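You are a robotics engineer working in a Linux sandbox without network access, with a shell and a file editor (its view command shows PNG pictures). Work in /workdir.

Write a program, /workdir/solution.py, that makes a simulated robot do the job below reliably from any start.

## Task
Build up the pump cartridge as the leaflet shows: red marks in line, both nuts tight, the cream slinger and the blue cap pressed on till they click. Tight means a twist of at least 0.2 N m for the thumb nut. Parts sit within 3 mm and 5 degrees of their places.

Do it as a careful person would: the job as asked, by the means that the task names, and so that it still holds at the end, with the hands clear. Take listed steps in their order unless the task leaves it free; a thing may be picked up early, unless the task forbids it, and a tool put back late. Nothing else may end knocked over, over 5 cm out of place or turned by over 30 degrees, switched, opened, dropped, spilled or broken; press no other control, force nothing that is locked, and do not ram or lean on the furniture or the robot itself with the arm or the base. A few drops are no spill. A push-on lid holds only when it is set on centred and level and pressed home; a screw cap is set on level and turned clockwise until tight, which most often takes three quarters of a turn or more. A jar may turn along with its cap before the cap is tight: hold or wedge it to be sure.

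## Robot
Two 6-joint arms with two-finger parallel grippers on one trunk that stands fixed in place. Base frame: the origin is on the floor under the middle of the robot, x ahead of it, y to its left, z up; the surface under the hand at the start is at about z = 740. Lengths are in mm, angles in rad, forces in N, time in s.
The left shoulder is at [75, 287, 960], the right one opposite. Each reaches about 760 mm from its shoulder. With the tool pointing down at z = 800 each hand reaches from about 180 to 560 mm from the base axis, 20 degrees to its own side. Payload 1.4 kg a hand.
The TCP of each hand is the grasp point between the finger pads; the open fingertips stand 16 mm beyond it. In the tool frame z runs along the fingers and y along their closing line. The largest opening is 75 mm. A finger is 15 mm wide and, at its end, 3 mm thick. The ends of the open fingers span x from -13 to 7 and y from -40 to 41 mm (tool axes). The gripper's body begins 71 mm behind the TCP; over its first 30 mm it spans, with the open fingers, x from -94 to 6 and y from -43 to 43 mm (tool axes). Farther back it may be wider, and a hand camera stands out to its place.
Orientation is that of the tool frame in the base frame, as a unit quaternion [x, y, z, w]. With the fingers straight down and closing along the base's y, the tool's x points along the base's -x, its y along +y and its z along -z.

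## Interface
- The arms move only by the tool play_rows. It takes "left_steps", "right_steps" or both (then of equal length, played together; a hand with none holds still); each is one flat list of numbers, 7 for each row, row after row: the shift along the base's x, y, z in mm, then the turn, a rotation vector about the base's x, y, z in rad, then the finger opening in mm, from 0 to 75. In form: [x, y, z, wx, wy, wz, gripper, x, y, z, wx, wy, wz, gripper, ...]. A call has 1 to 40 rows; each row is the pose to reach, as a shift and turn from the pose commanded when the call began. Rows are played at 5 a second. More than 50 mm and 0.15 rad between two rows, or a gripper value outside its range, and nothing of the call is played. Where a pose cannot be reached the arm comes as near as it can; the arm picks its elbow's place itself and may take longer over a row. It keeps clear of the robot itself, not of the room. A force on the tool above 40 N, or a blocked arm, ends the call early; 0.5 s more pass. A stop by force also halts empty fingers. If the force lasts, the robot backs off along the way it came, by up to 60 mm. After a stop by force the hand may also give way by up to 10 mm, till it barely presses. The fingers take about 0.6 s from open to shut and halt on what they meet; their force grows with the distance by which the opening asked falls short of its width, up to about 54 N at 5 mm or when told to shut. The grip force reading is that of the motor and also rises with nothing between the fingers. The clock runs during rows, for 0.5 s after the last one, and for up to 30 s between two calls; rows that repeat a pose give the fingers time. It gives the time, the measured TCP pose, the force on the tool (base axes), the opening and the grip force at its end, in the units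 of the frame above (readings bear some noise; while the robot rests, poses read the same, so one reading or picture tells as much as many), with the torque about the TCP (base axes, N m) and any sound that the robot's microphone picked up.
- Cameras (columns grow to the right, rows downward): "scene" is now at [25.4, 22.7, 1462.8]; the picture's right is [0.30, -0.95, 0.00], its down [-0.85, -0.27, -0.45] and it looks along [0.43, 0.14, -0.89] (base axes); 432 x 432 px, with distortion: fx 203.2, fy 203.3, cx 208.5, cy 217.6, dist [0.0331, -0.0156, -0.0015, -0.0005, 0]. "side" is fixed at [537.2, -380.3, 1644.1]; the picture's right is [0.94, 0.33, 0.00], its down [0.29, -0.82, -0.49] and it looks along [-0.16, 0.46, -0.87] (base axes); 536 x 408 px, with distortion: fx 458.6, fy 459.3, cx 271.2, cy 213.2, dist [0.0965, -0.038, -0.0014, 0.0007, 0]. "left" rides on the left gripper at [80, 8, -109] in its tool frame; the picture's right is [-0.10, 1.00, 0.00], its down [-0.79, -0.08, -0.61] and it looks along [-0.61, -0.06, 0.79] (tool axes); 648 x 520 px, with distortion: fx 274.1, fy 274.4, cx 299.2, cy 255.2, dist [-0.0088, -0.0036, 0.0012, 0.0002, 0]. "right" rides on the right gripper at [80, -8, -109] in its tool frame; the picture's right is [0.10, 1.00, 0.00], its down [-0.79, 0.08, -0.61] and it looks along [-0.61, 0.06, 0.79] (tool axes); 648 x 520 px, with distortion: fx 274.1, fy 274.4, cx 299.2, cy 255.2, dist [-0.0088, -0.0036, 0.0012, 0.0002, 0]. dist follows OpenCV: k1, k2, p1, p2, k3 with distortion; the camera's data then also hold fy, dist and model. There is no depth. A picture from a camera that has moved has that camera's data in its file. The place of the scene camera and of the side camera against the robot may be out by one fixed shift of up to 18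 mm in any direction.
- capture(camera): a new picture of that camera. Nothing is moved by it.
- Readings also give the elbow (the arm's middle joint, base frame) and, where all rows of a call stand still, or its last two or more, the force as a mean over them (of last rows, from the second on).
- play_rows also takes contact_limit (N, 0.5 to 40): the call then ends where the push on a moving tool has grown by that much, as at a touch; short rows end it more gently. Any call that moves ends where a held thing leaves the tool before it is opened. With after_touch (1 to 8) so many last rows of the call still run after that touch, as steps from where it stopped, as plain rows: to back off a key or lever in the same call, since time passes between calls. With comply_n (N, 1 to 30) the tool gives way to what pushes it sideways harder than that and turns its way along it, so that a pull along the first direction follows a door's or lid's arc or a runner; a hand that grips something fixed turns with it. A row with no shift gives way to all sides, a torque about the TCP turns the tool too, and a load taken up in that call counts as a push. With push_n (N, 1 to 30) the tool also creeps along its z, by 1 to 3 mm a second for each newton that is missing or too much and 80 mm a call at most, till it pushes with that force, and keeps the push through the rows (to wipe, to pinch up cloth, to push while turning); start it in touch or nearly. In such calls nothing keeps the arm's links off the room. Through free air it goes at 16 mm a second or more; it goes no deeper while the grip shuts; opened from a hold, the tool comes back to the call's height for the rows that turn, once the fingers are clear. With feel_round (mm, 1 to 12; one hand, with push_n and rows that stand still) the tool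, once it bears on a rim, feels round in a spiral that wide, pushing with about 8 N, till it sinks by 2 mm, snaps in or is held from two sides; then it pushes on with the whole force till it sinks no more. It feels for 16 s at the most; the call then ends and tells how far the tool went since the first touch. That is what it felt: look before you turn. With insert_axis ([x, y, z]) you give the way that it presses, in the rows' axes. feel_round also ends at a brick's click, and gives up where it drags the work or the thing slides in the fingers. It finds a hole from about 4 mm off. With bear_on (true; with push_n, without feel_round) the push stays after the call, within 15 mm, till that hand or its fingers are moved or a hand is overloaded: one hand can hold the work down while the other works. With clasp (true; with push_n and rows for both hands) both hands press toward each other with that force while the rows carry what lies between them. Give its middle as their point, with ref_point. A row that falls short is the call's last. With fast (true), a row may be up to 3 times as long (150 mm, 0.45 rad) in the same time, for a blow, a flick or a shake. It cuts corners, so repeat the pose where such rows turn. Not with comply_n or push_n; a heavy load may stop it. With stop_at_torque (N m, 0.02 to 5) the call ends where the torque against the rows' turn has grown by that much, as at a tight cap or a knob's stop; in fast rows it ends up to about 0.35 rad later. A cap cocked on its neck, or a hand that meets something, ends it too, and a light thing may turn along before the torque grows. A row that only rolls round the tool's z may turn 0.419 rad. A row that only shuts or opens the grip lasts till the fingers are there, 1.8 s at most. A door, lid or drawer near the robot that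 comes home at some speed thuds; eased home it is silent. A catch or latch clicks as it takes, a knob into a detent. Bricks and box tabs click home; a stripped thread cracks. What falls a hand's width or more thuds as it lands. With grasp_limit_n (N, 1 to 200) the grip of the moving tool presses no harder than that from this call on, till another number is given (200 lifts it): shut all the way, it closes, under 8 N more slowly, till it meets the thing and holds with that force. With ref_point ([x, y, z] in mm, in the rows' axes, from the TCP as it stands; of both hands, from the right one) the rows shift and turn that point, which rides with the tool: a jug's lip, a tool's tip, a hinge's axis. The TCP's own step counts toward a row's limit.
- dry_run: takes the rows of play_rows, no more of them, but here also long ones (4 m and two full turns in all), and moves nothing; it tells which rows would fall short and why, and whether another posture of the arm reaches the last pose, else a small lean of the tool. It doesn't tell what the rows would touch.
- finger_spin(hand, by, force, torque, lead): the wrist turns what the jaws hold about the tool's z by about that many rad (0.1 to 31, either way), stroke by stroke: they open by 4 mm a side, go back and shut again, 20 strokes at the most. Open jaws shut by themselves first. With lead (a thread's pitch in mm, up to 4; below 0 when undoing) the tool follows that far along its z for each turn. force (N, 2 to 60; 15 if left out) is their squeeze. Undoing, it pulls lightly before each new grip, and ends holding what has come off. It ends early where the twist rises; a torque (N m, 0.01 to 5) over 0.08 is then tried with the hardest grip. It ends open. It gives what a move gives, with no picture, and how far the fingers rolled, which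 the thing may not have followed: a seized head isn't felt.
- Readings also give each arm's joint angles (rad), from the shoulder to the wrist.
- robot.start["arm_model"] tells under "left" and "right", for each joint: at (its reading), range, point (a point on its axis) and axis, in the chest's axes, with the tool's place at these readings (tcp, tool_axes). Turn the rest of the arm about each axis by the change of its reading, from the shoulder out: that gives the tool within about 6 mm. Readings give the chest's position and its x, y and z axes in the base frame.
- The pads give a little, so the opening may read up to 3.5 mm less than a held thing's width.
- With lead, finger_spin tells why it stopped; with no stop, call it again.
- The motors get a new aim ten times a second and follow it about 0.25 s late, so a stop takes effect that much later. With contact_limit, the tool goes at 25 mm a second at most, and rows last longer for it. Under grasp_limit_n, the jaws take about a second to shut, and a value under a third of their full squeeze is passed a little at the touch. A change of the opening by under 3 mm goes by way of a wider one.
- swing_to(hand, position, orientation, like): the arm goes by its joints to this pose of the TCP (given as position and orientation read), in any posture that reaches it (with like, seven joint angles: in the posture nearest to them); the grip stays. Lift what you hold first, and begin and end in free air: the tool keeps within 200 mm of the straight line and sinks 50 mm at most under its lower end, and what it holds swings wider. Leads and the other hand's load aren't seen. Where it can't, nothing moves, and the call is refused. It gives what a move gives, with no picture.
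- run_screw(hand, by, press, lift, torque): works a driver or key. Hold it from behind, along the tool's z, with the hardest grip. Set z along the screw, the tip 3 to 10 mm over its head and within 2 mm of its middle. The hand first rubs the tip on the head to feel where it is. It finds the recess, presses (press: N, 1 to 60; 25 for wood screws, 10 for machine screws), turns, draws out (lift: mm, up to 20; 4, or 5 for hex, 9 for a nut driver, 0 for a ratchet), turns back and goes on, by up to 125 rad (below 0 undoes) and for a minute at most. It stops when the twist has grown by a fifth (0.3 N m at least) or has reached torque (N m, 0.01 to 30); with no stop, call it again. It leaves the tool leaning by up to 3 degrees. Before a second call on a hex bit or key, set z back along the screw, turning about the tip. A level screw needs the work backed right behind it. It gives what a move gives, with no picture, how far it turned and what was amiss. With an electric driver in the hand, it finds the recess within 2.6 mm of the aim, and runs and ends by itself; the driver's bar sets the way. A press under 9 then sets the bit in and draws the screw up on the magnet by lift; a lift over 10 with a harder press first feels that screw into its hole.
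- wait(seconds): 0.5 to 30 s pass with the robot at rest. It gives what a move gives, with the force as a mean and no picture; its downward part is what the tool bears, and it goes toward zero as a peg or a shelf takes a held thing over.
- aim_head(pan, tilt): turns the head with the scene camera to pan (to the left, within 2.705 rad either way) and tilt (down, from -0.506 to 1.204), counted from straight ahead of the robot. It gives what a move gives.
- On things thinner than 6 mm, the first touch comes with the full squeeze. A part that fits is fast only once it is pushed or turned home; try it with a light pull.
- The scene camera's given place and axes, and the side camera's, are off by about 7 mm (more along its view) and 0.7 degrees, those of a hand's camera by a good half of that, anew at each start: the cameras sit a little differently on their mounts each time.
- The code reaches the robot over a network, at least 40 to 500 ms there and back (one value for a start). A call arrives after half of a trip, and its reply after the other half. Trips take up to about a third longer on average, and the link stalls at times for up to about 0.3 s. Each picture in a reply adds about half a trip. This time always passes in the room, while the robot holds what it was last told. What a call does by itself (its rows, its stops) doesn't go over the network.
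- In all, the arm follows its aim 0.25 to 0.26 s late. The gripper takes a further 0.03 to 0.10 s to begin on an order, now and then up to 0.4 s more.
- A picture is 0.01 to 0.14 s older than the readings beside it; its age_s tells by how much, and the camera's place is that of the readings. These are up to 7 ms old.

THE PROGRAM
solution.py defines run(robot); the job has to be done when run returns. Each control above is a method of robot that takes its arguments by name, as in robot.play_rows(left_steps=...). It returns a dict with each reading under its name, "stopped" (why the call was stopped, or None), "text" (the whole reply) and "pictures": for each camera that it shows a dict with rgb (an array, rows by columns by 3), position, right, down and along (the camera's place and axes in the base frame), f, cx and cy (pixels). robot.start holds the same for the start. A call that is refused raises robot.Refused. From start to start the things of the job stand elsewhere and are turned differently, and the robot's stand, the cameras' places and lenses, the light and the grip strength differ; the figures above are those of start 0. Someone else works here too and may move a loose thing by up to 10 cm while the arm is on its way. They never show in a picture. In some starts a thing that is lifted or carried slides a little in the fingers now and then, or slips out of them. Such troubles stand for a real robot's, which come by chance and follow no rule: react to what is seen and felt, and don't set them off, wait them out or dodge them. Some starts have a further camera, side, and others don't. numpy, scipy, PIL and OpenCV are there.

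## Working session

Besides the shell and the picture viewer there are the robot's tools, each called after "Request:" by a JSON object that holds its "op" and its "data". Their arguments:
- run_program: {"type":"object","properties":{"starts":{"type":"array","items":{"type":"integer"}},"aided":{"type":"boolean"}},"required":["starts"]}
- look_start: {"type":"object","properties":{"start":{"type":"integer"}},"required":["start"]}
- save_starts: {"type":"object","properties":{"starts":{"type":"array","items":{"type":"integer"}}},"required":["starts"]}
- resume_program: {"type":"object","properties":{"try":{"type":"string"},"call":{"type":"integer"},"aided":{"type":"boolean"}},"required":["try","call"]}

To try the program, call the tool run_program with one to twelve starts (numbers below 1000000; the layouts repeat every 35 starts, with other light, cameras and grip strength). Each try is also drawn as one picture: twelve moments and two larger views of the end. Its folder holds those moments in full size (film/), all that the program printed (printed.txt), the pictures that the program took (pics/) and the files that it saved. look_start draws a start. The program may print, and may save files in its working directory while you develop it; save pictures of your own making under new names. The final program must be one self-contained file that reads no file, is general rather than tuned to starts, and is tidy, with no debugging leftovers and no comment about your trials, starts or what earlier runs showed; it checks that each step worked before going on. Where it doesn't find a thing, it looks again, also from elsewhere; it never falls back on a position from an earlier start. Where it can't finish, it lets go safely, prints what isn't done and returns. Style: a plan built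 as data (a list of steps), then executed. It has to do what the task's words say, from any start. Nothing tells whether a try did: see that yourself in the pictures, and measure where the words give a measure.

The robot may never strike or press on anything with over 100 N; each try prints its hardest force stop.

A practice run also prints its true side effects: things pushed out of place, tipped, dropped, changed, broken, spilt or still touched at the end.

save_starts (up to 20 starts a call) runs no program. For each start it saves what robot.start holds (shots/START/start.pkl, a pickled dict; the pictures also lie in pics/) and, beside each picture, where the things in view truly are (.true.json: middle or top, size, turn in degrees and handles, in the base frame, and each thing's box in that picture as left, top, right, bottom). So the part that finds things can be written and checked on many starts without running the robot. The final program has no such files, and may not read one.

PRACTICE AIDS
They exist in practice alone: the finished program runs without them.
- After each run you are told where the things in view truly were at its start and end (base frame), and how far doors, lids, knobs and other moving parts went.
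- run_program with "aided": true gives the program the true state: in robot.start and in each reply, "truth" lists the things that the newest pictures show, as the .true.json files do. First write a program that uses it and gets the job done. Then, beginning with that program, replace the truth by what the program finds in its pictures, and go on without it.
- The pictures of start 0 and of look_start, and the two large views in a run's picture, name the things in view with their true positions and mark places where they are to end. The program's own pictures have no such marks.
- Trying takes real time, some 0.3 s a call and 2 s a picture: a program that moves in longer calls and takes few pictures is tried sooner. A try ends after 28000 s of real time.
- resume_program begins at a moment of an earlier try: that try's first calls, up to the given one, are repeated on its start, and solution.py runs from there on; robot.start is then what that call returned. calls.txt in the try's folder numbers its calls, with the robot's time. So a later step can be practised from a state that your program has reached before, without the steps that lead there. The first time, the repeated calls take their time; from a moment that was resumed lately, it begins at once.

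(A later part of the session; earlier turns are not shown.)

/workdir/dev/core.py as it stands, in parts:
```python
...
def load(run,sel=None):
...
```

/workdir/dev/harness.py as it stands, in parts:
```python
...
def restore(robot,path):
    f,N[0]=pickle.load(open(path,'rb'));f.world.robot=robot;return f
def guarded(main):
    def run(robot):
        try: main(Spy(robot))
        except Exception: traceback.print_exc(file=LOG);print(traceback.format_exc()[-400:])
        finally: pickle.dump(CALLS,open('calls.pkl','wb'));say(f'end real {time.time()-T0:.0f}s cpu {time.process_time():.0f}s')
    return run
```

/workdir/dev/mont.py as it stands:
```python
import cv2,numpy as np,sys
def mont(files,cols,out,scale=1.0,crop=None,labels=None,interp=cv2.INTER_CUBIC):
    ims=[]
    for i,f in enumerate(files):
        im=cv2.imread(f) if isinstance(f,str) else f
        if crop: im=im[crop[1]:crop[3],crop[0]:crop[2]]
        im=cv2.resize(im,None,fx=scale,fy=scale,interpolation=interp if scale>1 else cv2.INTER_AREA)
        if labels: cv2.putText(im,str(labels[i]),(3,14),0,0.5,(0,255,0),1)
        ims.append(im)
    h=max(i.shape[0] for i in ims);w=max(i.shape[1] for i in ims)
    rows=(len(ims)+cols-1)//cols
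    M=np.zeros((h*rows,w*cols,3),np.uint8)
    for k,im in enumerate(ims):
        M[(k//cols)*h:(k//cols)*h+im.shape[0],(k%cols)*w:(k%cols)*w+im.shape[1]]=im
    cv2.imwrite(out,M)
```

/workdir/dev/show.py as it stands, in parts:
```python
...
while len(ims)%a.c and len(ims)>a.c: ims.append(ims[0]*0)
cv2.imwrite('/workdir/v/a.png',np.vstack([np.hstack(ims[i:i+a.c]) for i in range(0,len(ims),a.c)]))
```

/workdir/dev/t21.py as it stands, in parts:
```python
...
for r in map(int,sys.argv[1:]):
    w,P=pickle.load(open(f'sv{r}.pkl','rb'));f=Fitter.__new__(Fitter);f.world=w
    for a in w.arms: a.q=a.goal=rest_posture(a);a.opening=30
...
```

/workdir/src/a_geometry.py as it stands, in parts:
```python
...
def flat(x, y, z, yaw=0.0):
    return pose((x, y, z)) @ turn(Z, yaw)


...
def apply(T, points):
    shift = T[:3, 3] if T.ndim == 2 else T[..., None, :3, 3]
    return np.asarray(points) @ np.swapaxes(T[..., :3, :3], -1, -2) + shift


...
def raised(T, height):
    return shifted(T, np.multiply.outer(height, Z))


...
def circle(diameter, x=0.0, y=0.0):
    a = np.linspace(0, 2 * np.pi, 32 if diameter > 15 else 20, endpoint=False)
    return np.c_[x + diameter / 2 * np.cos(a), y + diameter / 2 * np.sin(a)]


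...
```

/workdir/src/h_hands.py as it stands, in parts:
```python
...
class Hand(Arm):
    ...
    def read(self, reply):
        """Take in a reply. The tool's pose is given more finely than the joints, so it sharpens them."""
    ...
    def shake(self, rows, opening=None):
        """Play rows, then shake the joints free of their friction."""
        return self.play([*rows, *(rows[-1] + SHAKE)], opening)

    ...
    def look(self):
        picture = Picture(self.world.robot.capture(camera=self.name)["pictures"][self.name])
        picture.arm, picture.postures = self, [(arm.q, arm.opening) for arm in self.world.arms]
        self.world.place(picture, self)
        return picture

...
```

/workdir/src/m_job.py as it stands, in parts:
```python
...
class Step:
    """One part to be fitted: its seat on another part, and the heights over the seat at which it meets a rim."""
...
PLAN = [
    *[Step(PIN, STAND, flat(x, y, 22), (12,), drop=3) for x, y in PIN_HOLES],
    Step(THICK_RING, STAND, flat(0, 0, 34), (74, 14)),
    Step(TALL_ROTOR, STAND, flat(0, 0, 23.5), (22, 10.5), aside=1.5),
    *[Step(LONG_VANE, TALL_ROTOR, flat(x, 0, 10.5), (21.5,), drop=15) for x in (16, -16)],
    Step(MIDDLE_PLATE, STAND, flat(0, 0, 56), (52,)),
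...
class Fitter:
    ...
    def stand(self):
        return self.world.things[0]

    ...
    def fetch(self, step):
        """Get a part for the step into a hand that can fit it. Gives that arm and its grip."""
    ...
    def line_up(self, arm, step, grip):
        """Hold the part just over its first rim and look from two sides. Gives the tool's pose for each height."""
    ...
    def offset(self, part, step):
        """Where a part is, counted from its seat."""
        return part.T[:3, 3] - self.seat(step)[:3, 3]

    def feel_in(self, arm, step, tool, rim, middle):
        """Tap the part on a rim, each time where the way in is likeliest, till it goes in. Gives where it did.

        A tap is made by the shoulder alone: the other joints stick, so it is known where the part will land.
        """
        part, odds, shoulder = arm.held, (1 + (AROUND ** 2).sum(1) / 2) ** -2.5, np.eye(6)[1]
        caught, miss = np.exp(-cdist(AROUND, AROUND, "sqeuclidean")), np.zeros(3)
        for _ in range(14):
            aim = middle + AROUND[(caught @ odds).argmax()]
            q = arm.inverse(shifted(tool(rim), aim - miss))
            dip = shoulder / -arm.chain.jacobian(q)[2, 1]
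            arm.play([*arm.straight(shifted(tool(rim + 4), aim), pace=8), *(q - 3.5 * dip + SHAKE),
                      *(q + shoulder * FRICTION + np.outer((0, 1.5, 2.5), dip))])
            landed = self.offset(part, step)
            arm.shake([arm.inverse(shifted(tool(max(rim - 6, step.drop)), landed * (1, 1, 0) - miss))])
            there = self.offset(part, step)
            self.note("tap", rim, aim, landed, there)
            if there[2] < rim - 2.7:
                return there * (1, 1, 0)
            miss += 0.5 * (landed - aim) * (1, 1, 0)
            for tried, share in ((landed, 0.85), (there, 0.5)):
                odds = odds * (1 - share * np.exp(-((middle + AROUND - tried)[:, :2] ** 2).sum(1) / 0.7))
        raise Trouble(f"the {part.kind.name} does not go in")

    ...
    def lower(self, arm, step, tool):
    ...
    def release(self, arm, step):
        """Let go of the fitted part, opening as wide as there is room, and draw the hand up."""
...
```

```bash
cd /workdir/dev; cat >> core.py <<'E'
def plan_view(w,s=.42,extra=()):
    im=np.full((int(760*s),int(1300*s),3),255,'uint8');px=lambda p:np.round(np.c_[(800-p[:,1])*s,(860-p[:,0])*s]).astype(np.int32)
    for y in (300,-300):
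        for r in (440,): cv2.circle(im,tuple(px(np.array([[60,y]]))[0].tolist()),int(r*s),(200,200,200))
    col={WOOD:(150,200,230),STEEL:(130,130,130),WHITE:(225,225,225),NAVY:(120,60,20),BLACK:(0,0,0),BROWN:(20,40,110),BRASS:(0,160,200),CREAM:(0,200,0),BLUE:(255,0,0),RED:(0,0,255)}
    for t in w.things: cv2.fillConvexPoly(im,cv2.convexHull(px(apply(t.T,t.shape.corners))),col[t.kind.colour])
    for sh,T in extra: cv2.polylines(im,[cv2.convexHull(px(apply(T,sh.corners)))],True,(255,0,255))
    return im
E
cat > t23.py <<'E'
from core import *
ims=[]
for r in range(105,129):
    w,P=pickle.load(open(f'sv{r}.pkl','rb'));im=plan_view(w,.36);cv2.putText(im,str(r%35),(4,14),0,.5,(0,0,0),1);ims.append(im)
cv2.imwrite('/workdir/v/a.png',np.vstack([np.hstack(ims[i:i+4]) for i in range(0,24,4)]))
E
python3 t23.py
```

```text
(no output)
```

View /workdir/v/a.png

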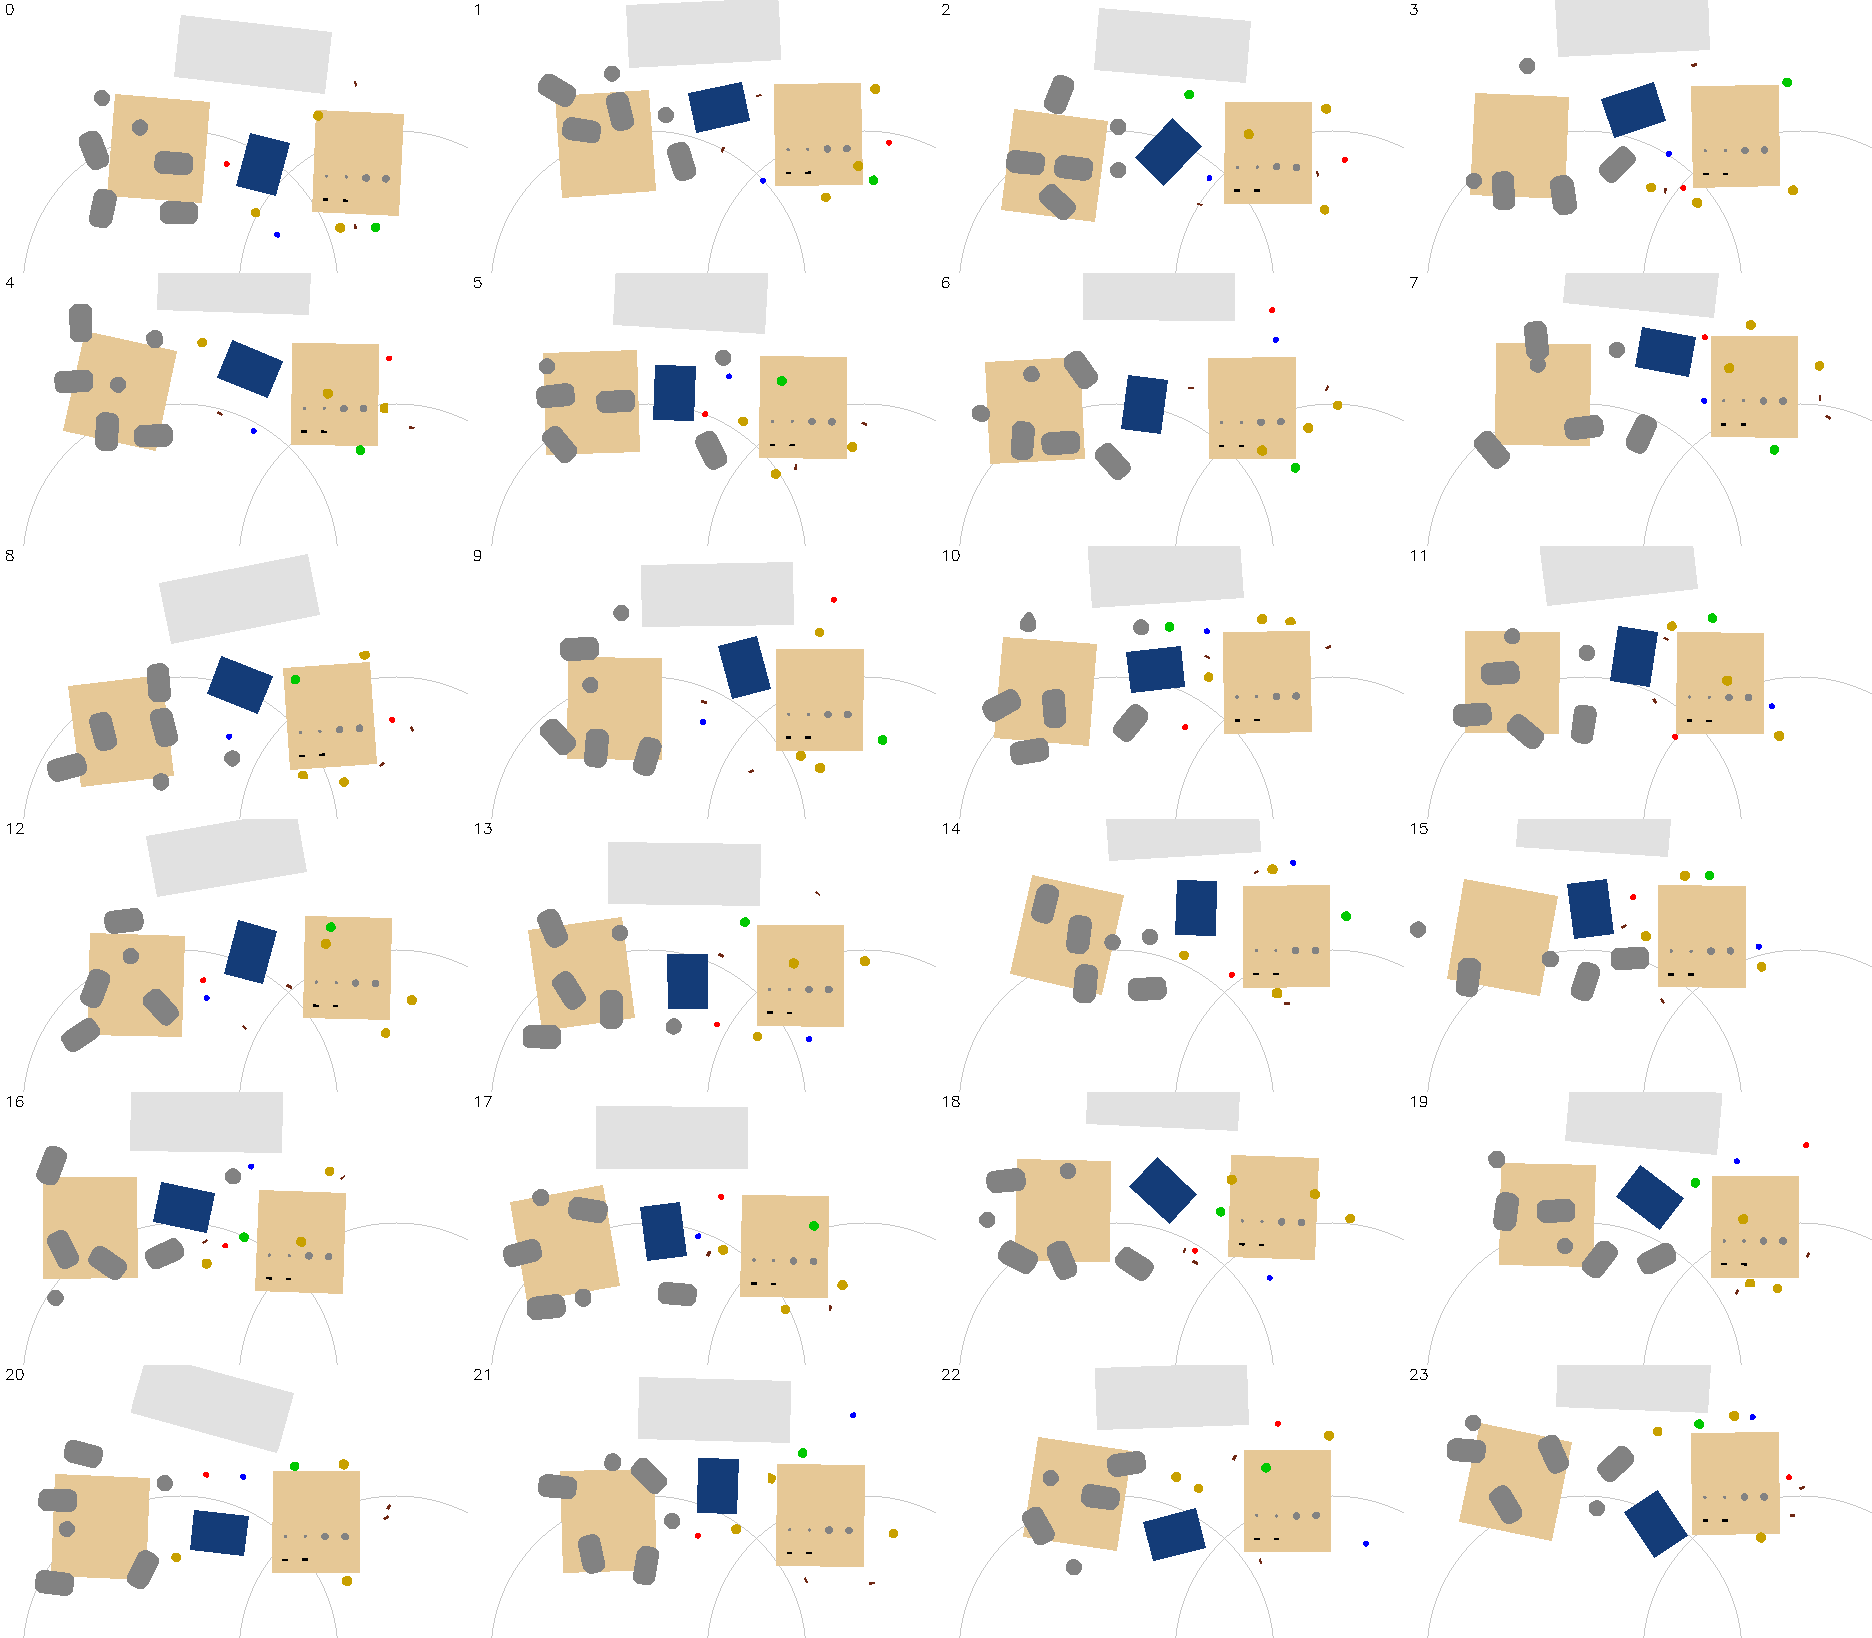

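```bash
cd /workdir; grep -h -i "sound\|thud\|click\|heard" runs/*/log.txt runs/*/printed.txt runs/*/calls.txt | cut -c1-250 | head; head -c 600 runs/020_start0/calls.txt; grep -h '!!' runs/*/log.txt | cut -c1-300 | sort | uniq | head -20
```

```text
1 1.8 s play_rows
2 4.7 s play_rows
3 4.9 s capture
4 7.3 s play_rows
5 7.5 s capture
6 9.7 s play_rows
7 9.9 s capture
8 12.0 s play_rows
9 12.2 s capture
10 14.6 s play_rows
11 14.7 s capture
12 16.9 s play_rows
13 17.1 s capture
14 19.3 s play_rows
15 19.4 s capture
16 21.8 s play_rows
17 22.0 s capture
18 24.6 s play_rows
19 24.7 s capture
20 26.3 s play_rows
21 28.0 s play_rows
22 28.2 s capture
23 30.8 s play_rows
24 31.0 s capture
25 33.1 s play_rows
26 33.3 s capture
27 35.5 s play_rows
28 35.7 s capture
29 37.9 s play_rows
30 38.1 s capture
31 40.5 s play_rows
32 40.6 s capture
33 43.  90 !! finger_spin the wrist has no room to roll ['fingers rolled: 0.0', 'strokes: 0', 'stopped: the wrist has no room to roll']
  92 !! finger_spin the wrist has no room to roll ['fingers rolled: 0.0', 'strokes: 0', 'stopped: the wrist has no room to roll']
  94 !! finger_spin the wrist has no room to roll ['fingers rolled: 0.0', 'strokes: 0', 'stopped: the wrist has no room to roll']
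 126 !! play_rows stopped in row 10 (left hand): the torque grew by the amount asked; the commanded pose is now the measured one ['stopped in row 10 (left hand): the torque grew by the amount asked; the commanded pose is now the measured one']
 133 !! play_rows None ['the left tool went since the first touch: [0.1, -0.1, -0.1]']
 136 !! play_rows None ['the left tool went since the first touch: [0.2, -0.1, 0.0]']
 139 !! play_rows None ['the left tool went since the first touch: [0.4, -0.1, 0.0]']
 142 !! play_rows None ['the left tool went since the first touch: [0.2, -0.2, 0.0]']
 146 !! play_rows None ['the left tool went since the first touch: [0.3, -0.1, -0.1]']
 149 !! play_rows None ['the left tool went since the first touch: [0.2, -0.1, 0.0]']
 152 !! play_rows None ['the left tool went since the first touch: [0.2, -0.2, 0.0]']
 155 !! play_rows None ['the left tool went since the first touch: [0.2, -0.2, 0.0]']
```

```bash
cd /workdir; cat > dev/x1.py <<'E'
def ab(*ks): return [(t['name'],t['centre'],t['foot_top_z'],t['tilt']) for t in TRUTH.get('now',[]) if any(k in t['name'] for k in ks)]
def main(robot):
    f=restore(robot,'/workdir/runs/016_start0/ck_0069.pkl');w=f.world;f.stand.local=raised(f.stand.local,-1.7)
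    for h in w.arms: h.read(robot.start);h.push=np.zeros(6)
    for st in (PLAN[18],PLAN[17],Step(BUSH,COVER,flat(0,0,3),(9,)),PLAN[19]):
      try:
        a,g=f.fetch(st);part=a.held;tool=f.line_up(a,st,g)
        try: f.lower(a,st,tool)
        except Trouble as e: say('T',e)
        say('at',f.offset(part,st),a.force)
        if st.finish:
            q=a.q
            for F in (4,8,12,16,20,25,30):
                a.push=np.array([0,0,-F,0,0,0.]);tx=a.shake([q]);say(F,f.offset(part,st),a.force)
                if 'click' in tx: break
        f.release(a,st)
        for h in w.arms: h.look();say(ab('cover','short rotor',part.kind.name.split()[-1]))
      except Trouble as e: say('TROUBLE',e)
run=guarded(main)
E
sed -i 's/for _ in range(14):/for _ in range(6):/' src/m_job.py
```

```text
(no output)
```

Request:
{"op": "resume_program", "data": {"try": "016_start0", "call": 69, "aided": true}}

```text
start 0: the program ran to its end; ended at 448 s after 109 calls; force stops 0; side effects: none; picture: runs/026_start0/film.png
truly, at the start (base frame, mm): cartridge stand middle [396.0, 71.0, 794.0], turned -15.0 degrees; thick stator ring middle [267.0, 303.0, 766.0], turned -92.0 degrees; middle plate middle [440.0, 534.0, 754.0], turned 21.0 degrees; thin stator ring middle [281.0, 512.0, 760.0], turned -12.0 degrees; end cover middle [402.0, 312.0, 761.0], turned -94.0 degrees; tall rotor middle [585.0, 510.0, 766.0], turned 71.0 degrees; short rotor middle [502.0, 404.0, 777.0], turned 86.0 degrees; long vane middle [298.0, -101.0, 760.0], turned -93.0 degrees; short vane middle [619.0, -187.0, 748.0], turned 14.0 degrees; dowel pin middle [363.0, -105.0, 759.0], turned -93.0 degrees; clamp washer middle [357.0, -215.0, 764.0], turned -93.0 degrees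; long vane middle [295.0, -156.0, 760.0], turned -93.0 degrees; short vane middle [224.0, -186.0, 748.0], turned 10.0 degrees; dowel pin middle [360.0, -160.0, 759.0], turned -93.0 degrees; clamp washer middle [354.0, -269.0, 764.0], turned -93.0 degrees; bearing bush middle [262.0, 91.0, 748.0], turned 19.0 degrees
truly, at the end (base frame, mm): cartridge stand middle [396.0, 71.0, 794.0], turned -15.0 degrees; thick stator ring middle [267.0, 303.0, 766.0], turned -92.0 degrees; middle plate middle [440.0, 534.0, 754.0], turned 21.0 degrees; thin stator ring middle [281.0, 512.0, 760.0], turned -12.0 degrees; end cover middle [401.0, 312.0, 761.0], turned -94.0 degrees; tall rotor middle [585.0, 510.0, 766.0], turned 71.0 degrees; short rotor middle [502.0, 404.0, 777.0], turned 86.0 degrees; long vane middle [298.0, -101.0, 760.0], turned -93.0 degrees; short vane middle [619.0, -187.0, 748.0], turned 14.0 degrees; long vane middle [295.0, -156.0, 760.0], turned -93.0 degrees; bearing bush middle [401.0, 312.0, 766.0], turned 107.0 degrees; exhaust valve middle [379.0, 314.0, 768.0], turned -175.0 degrees; thumb nut middle [529.0, -83.0, 764.0], turned -27.0 degrees; gas ballast cap middle [422.0, 311.0, 770.0], turned 53.0 degrees; oil slinger middle [350.0, -458.0, 746.0], turned 122.0 degrees; castings board middle [407.0, 380.0, 747.0], turned -94.0 degrees
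```

```bash
cd /workdir; grep -v "settle\|tray\|stand" runs/026*/log.txt | cut -c1-260
```

```text
  69 Fitter.choose_grip blue cap at [202.  31. 740.] cost 0.68 left w=14.0 lean=22 [0.6s]
  71    see l blue cap q=0.57 n=96 d=187 [ 1.3 -0.9  0.1 -0.1  0.   0.3]
  73    see l blue cap q=0.54 n=112 d=163 [ 0.4 -0.4  0.2 -0.1 -0.   0.3]
  75 close_on 13.1 of 14.0 [0.0s]
  78    see l blue cap q=0.70 n=78 d=148 [ 0.5  0.2  0.4  0.4 -1.6  0.1]
  82    see r end cover q=0.68 n=350 d=344 [-5.2  4.6 -4.1  0.2  0.5  0. ]
  82    see r blue cap q=0.56 n=51 d=347 [ 0.3  2.3 -1.   0.1  0.3  0.2]
  82    see l end cover q=0.76 n=554 d=173 [ 3.1 -1.   0.6  0.  -0.3 -0.1]
  82    see l blue cap q=0.55 n=79 d=146 [ 0.1 -0.   0.  -0.2 -0.2 -0. ]
  84    tap 8.5 [-0. -0.  0.] [-0.61  0.7   6.37] [-0.61  0.81  2.6 ]
  85    lowered [0.47 1.26 0.33]
  85 at [0.47 1.26 0.33] [ 0.5 -0.8  0.2]
  86 4 [ 0.6   0.35 -0.44] [ 0.5 -0.2  3.3]
  87 8 [ 0.71 -0.77 -1.57] [ 0.8 -0.7  6.5]
  88 12 [ 0.58 -0.58 -2.09] [ 1.8  0.  10.6]
  89 16 [ 0.42 -0.73 -2.66] [ 0.8 -0.3 14.1]
  90 20 [ 0.03 -1.26 -3.16] [-0.6  0.  17.5]
  91 25 [-0.26 -1.95 -4.22] [-0.2  0.5 21.9]
  92 30 [-0.53 -3.29 -4.88] [-0.3  0.9 26. ]
  96 [('end cover', [401.0, 312.0, 761.0], [755.0, 767.0], 0), ('short rotor', [502.0, 404.0, 777.0], [755.0, 799.0], 0)]
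  97 [('end cover', [401.0, 312.0, 761.0], [755.0, 767.0], 0), ('short rotor', [502.0, 404.0, 777.0], [755.0, 799.0], 0)]
  97 Fitter.choose_grip slinger at [ 227. -243.  740.] cost 22.50 right w=24.0 lean=0 [1.0s]
  99    see r slinger q=0.67 n=178 d=180 [ 0.2  0.8 -0.  -0.  -0.   1. ]
 101    see r slinger q=0.57 n=200 d=157 [ 0.1  0.  -0.1 -0.  -0.   0.4]
 103 close_on 23.0 of 24.0 [0.0s]
 104 Fitter.choose_grip slinger at [ 363. -453.  740.] cost 22.03 right w=24.0 lean=0 [0.4s]
 104 Fitter.choose_grip slinger at [ 363. -453.  740.] cost 22.03 right w=24.0 lean=0 [0.4s]
 104 Fitter.choose_grip slinger at [ 363. -453.  740.] cost 22.03 right w=24.0 lean=0 [0.4s]
 104 Fitter.choose_grip slinger at [ 363. -453.  740.] cost 22.03 right w=24.0 lean=0 [0.4s]
 104 Fitter.choose_grip slinger at [ 361. -456.  740.] cost 22.03 right w=24.0 lean=0 [0.4s]
 104 Fitter.choose_grip slinger at [ 361. -456.  740.] cost 22.03 right w=24.0 lean=0 [0.4s]
 104 Fitter.choose_grip slinger at [ 361. -456.  740.] cost 22.03 right w=24.0 lean=0 [0.4s]
 104 Fitter.choose_grip slinger at [ 361. -456.  740.] cost 22.03 right w=24.0 lean=0 [0.4s]
 110 set_down  [0.1s]
 110 Fitter.choose_grip slinger at [ 364. -454.  740.] cost 22.00 right w=24.0 lean=0 [0.4s]
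 112    see r slinger q=0.63 n=180 d=181 [ 0.6 -1.5  0.  -0.   0.  -0.3]
 114    see r slinger q=0.60 n=205 d=156 [-0.8  0.7 -0.   0.   0.1  0.2]
 116 close_on 22.7 of 24.0 [0.0s]
 117 Fitter.choose_grip slinger at [ 350. -477.  740.] cost 22.02 right w=24.0 lean=0 [0.4s]
 117 Fitter.choose_grip slinger at [ 350. -477.  740.] cost 22.02 right w=24.0 lean=0 [0.4s]
 117 Fitter.choose_grip slinger at [ 350. -477.  740.] cost 22.02 right w=24.0 lean=0 [0.4s]
 117 Fitter.choose_grip slinger at [ 390. -382.  740.] cost 22.02 right w=24.0 lean=0 [0.5s]
 117 Fitter.choose_grip slinger at [ 390. -382.  740.] cost 22.02 right w=24.0 lean=0 [0.5s]
 117 Fitter.choose_grip slinger at [ 390. -382.  740.] cost 22.02 right w=24.0 lean=0 [0.5s]
 117 Fitter.choose_grip slinger at [ 390. -382.  740.] cost 22.02 right w=24.0 lean=0 [0.5s]
 117 Fitter.choose_grip slinger at [ 366. -446.  740.] cost 22.02 right w=24.0 lean=0 [0.4s]
 123 set_down  [0.1s]
 123 Fitter.choose_grip slinger at [ 350. -478.  740.] cost 22.00 right w=24.0 lean=0 [0.3s]
 125    see r slinger q=0.61 n=177 d=181 [ 0.5 -0.2 -0.   0.   0.   0.4]
 127    see r slinger q=0.52 n=200 d=157 [-0.7 -0.2  0.2 -0.   0.  -0.5]
 129 close_on 22.6 of 24.0 [0.0s]
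 130 Fitter.choose_grip slinger at [ 359. -460.  740.] cost 22.03 right w=24.0 lean=0 [0.4s]
 130 Fitter.choose_grip slinger at [ 359. -460.  740.] cost 22.03 right w=24.0 lean=0 [0.4s]
 130 Fitter.choose_grip slinger at [ 359. -460.  740.] cost 22.03 right w=24.0 lean=0 [0.4s]
 130 Fitter.choose_grip slinger at [ 359. -460.  740.] cost 22.03 right w=24.0 lean=0 [0.4s]
 130 Fitter.choose_grip slinger at [ 375. -424.  740.] cost 22.03 right w=24.0 lean=0 [0.4s]
 130 Fitter.choose_grip slinger at [ 375. -424.  740.] cost 22.03 right w=24.0 lean=0 [0.4s]
 130 Fitter.choose_grip slinger at [ 375. -424.  740.] cost 22.03 right w=24.0 lean=0 [0.4s]
 130 Fitter.choose_grip slinger at [ 375. -424.  740.] cost 22.03 right w=24.0 lean=0 [0.4s]
 136 set_down  [0.1s]
 136 TROUBLE no grip was found from which the slinger can be fitted
 136 Fitter.choose_grip bearing bush at [262.  91. 740.] cost 0.40 left w=24.0 lean=1 [0.6s]
 138    see l bearing bush q=0.50 n=277 d=184 [ 0.8  1.3  0.  -0.   0.   0.3]
 140    see l bearing bush q=0.45 n=319 d=161 [ 0.  -0.  -0.  -0.  -0.  -0.4]
 142 close_on 22.6 of 24.0 [0.0s]
 145    see l bearing bush q=0.57 n=283 d=146 [-0.1 -1.2  0.7 -0.4 -0.2 -0.3]
 149    see r end cover q=0.60 n=406 d=286 [-1.5  1.3 -1.7  0.1  0.2  0.1]
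 149    see r bearing bush q=0.56 n=125 d=283 [-0.2  0.9 -0.3  0.4  0.1  0. ]
 149    see l end cover q=0.69 n=789 d=164 [ 0.2 -0.1 -0.2  0.2 -0.  -0. ]
 149    see l bearing bush q=0.43 n=276 d=146 [ 0.  -0.   0.  -0.  -0.2 -0.2]
 151    tap 9 [-0. -0.  0.] [-0.88 -0.12  6.7 ] [-1.16 -0.29  2.37]
 152    lowered [0.14 0.11 0.62]
 152 at [0.14 0.11 0.62] [ 1.2 -0.7  0.5]
 156 [('end cover', [401.0, 312.0, 761.0], [755.0, 767.0], 0), ('short rotor', [502.0, 404.0, 777.0], [755.0, 799.0], 0), ('bearing bush', [401.0, 312.0, 766.0], [758.0, 775.0], 0)]
 157 [('end cover', [401.0, 312.0, 761.0], [755.0, 767.0], 0), ('short rotor', [502.0, 404.0, 777.0], [755.0, 799.0], 0), ('bearing bush', [401.0, 312.0, 766.0], [758.0, 775.0], 0)]
 157 Fitter.choose_grip red valve at [395. 175. 740.] cost 0.49 left w=14.0 lean=7 [0.6s]
 160    see l red valve q=0.59 n=228 d=183 [ 1.6 -1.8  0.   0.   0.  -1.3]
 162    see l red valve q=0.45 n=256 d=161 [-0.2  0.2  0.   0.   0.  -0.1]
 164 close_on 12.3 of 14.0 [0.0s]
 167    see l red valve q=0.49 n=184 d=145 [-0.1 -0.8 -0.1  0.7  0.1 -0. ]
 171    see r end cover q=0.58 n=331 d=290 [-1.   0.4 -2.2  0.3  0.1 -0.1]
 171    see r red valve q=0.67 n=47 d=279 [ 0.  -0.4  0.7 -0.5 -0.  -0. ]
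 171    see l end cover q=0.79 n=450 d=176 [-0.1  0.3 -0.1  0.1  0.   0.1]
 171    see l red valve q=0.40 n=184 d=144 [-0.  -0.1 -0.  -0.1 -0.1 -0. ]
 173    tap 8 [-0. -0.  0.] [-1.03  0.1   5.  ] [-1.06  0.18  1.48]
 173    lowered [-1.06  0.18  1.48]
 173 at [-1.06  0.18  1.48] [ 0.  -0.3 -0.1]
 177 [('end cover', [401.0, 312.0, 761.0], [755.0, 767.0], 0), ('short rotor', [502.0, 404.0, 777.0], [755.0, 799.0], 0), ('exhaust valve', [379.0, 314.0, 768.0], [758.0, 778.0], 0)]
 178 [('end cover', [401.0, 312.0, 761.0], [755.0, 767.0], 0), ('short rotor', [502.0, 404.0, 777.0], [755.0, 799.0], 0), ('exhaust valve', [379.0, 314.0, 768.0], [758.0, 778.0], 0)]
 178 end real 323s cpu 18s
```

```bash
cd /workdir; grep -v "settle\|tray\|stand\|choose" runs/023*/log.txt | cut -c1-200 | head -24; grep -v "tray\|stand\|choose\|see" runs/025*/log.txt | cut -c1-200
```

```text
  71    see r thumb nut q=0.45 n=236 d=181 [-0.4 -0.4 -0.  -0.   0.  -0.8]
  73    see r thumb nut q=0.46 n=260 d=159 [ 0.1 -0.   0.  -0.  -0.  -0.3]
  75 close_on 23.2 of 26.0 [0.0s]
  78    see r thumb nut q=0.66 n=197 d=145 [-0.2 -0.  -0.4  1.   1.4 -0. ]
  82    see l thumb nut q=0.50 n=187 d=200 [ 0.3 -0.1 -0.4 -1.1 -1.   0.1]
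  82    see r thumb nut q=0.65 n=196 d=146 [-0.   0.  -0.   0.1  0.2 -0.1]
  82 ==== checkpoint nut lined real 32s cpu 2s
  83 hover [ 0.07  0.13 10.67]
  84 landed [ 0.04 -0.07  9.7 ] [ 0.4 -0.5  0.5]
  85 there [-0.41  0.43  7.13] [1.1 1.6 0.5]
  86 hover [ 0.88 -0.47  7.37]
  87 landed [ 1.18 -1.05  7.37] [4.5 2.4 2.1]
  88 there [0.17 0.05 6.97] [-0.3 -0.1  0.6]
  89 []
  89 ==== checkpoint nut on real 50s cpu 2s
  90 !! finger_spin the wrist has no room to roll ['fingers rolled: 0.0', 'strokes: 0', 'stopped: the wrist has no room to roll']
  90 214.8 [0.06 0.26 6.9 ] 22.9 [-0.2  0.  -0.6] [ 0.07 -0.12 -0.04] [0.62 1.   0.81 1.32 1.4  1.95]
  91 []
  92 !! finger_spin the wrist has no room to roll ['fingers rolled: 0.0', 'strokes: 0', 'stopped: the wrist has no room to roll']
  92 217.3 [-0.11  0.33  6.93] 22.9 [ 0.2 -1.2 -0.8] [ 0.09 -0.08 -0.03] [0.62 1.   0.81 1.32 1.4  1.95]
  93 []
  94 !! finger_spin the wrist has no room to roll ['fingers rolled: 0.0', 'strokes: 0', 'stopped: the wrist has no room to roll']
  94 219.8 [-0.4   0.21  7.11] 22.9 [2.4 2.5 0.9] [-0.11  0.24  0.05] [0.62 0.99 0.83 1.31 1.4  1.95]
  95 []
  92 left 7.01 3.14 8
  96 [-0.15 -0.12  6.79] []
  97    settle l [-0.35  0.18  1.11] bias [ 0.1 -0.1 -0.3  0.1 -0.8  0.7]
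  98    0 24.3 [ 5.1 -2.8  1.5] [-0.02  0.37  0.02] lag [ 0.9  1.7 -1.5 -9.9  1.3 -7.3]
 100    1 24.8 [ 4.8 -2.9  0.2] [ 0.11 -0.06  0.08] lag [  4.8   1.1   1.9  -4.1  12.  -15.5]
 102    2 24.5 [0.4 0.2 1.6] [-0.09  0.04  0.06] lag [  3.2   1.6   1.8  -4.5  13.7 -11.3]
 104 [-0.12 -0.36  5.63] []
 105    3 24.4 [ 3.  -1.4 -0.4] [-0.03 -0.31  0.05] lag [  4.4   1.    1.9  -1.   13.1 -10.3]
 107    4 24.9 [ 6.2 -4.   0.5] [0.19 0.35 0.04] lag [ 3.3  1.6  1.7 -3.8 13.9 -7. ]
 109    5 24.5 [0.1 0.2 0.7] [-0.26 -0.37  0.05] lag [  4.7   1.    2.5   0.6  12.5 -11. ]
 111 [-0.2  -0.58  4.26] []
 112    6 24.5 [ 5.9 -3.9  0.2] [0.08 0.07 0.05] lag [ 3.7  1.3  1.1 -1.3 14.  -8.1]
 114    7 24.4 [ 1.3 -0.5 -0.9] [0.11 0.1  0.03] lag [  3.5   1.    1.4  -2.7  12.5 -13.8]
 116    8 24.6 [ 4.3 -2.2  0. ] [ 0.   -0.08  0.  ] lag [ 3.3  1.4  1.  -1.7 12.3 -9.5]
 118 [-0.25 -0.77  2.82] []
 119    9 24.5 [-1.8  1.9 -0.1] [-0.16 -0.42  0.05] lag [  5.3   0.7   1.6  -0.7  15.3 -13.2]
 121    10 24.4 [-0.6  1.3  0.2] [-0.37 -0.46  0.05] lag [  4.9   1.    1.7   3.9  16.6 -15.1]
 123    11 24.1 [-1.7  1.2 -1.3] [0.02 0.01 0.22] lag [  3.9   0.5   2.1  -0.6  15.8 -23.7]
 125 [-0.22 -0.85  1.34] []
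 126 !! play_rows stopped in row 10 (left hand): the torque grew by the amount asked; the commanded pose is now the measured one ['stopped in row 10 (left hand): the torque grew by the amount asked; t
 126 STOP stopped in row 10 (left hand): the torque grew by the amount asked; the commanded pose is now the measured one [0.9 0.  1.2] [ 0.   -0.02 -0.11] -0.53
 127 other [-1.49 -0.57  1.16]
 129    settle l [-0.81  0.64 -2.17] bias [ 0.2 -0.2  1.3 -0.3 -1.3 -2.2]
 131 0.03 -1.48 [-0.03 -0.11  0.24] 24.2
 132 0.05 -2.56 [-0.24 -0.27  0.37] 24.2
 133 0.07 -6.99 [-0.18 -0.25  0.48] 24.2
 134 0.1 -32.64 [0.1  0.01 0.57] 24.1
 135 0.13 -65.07 [-0.1  -0.22  0.5 ] 24.2
 136 0.16 -87.75 [-0.03 -0.04  0.61] 24.2
 137 0.2 -125.63 [ 0.02 -0.03  0.6 ] 24.2
 138 0.25 -180.97 [ 0.02 -0.05  0.58] 24.2
 139 0.3 -233.09 [-0.1  -0.16  0.45] 24.2
 140 0.4 -353.42 [0.02 0.06 0.23] 23.6
 140 end real 118s cpu 2s
```

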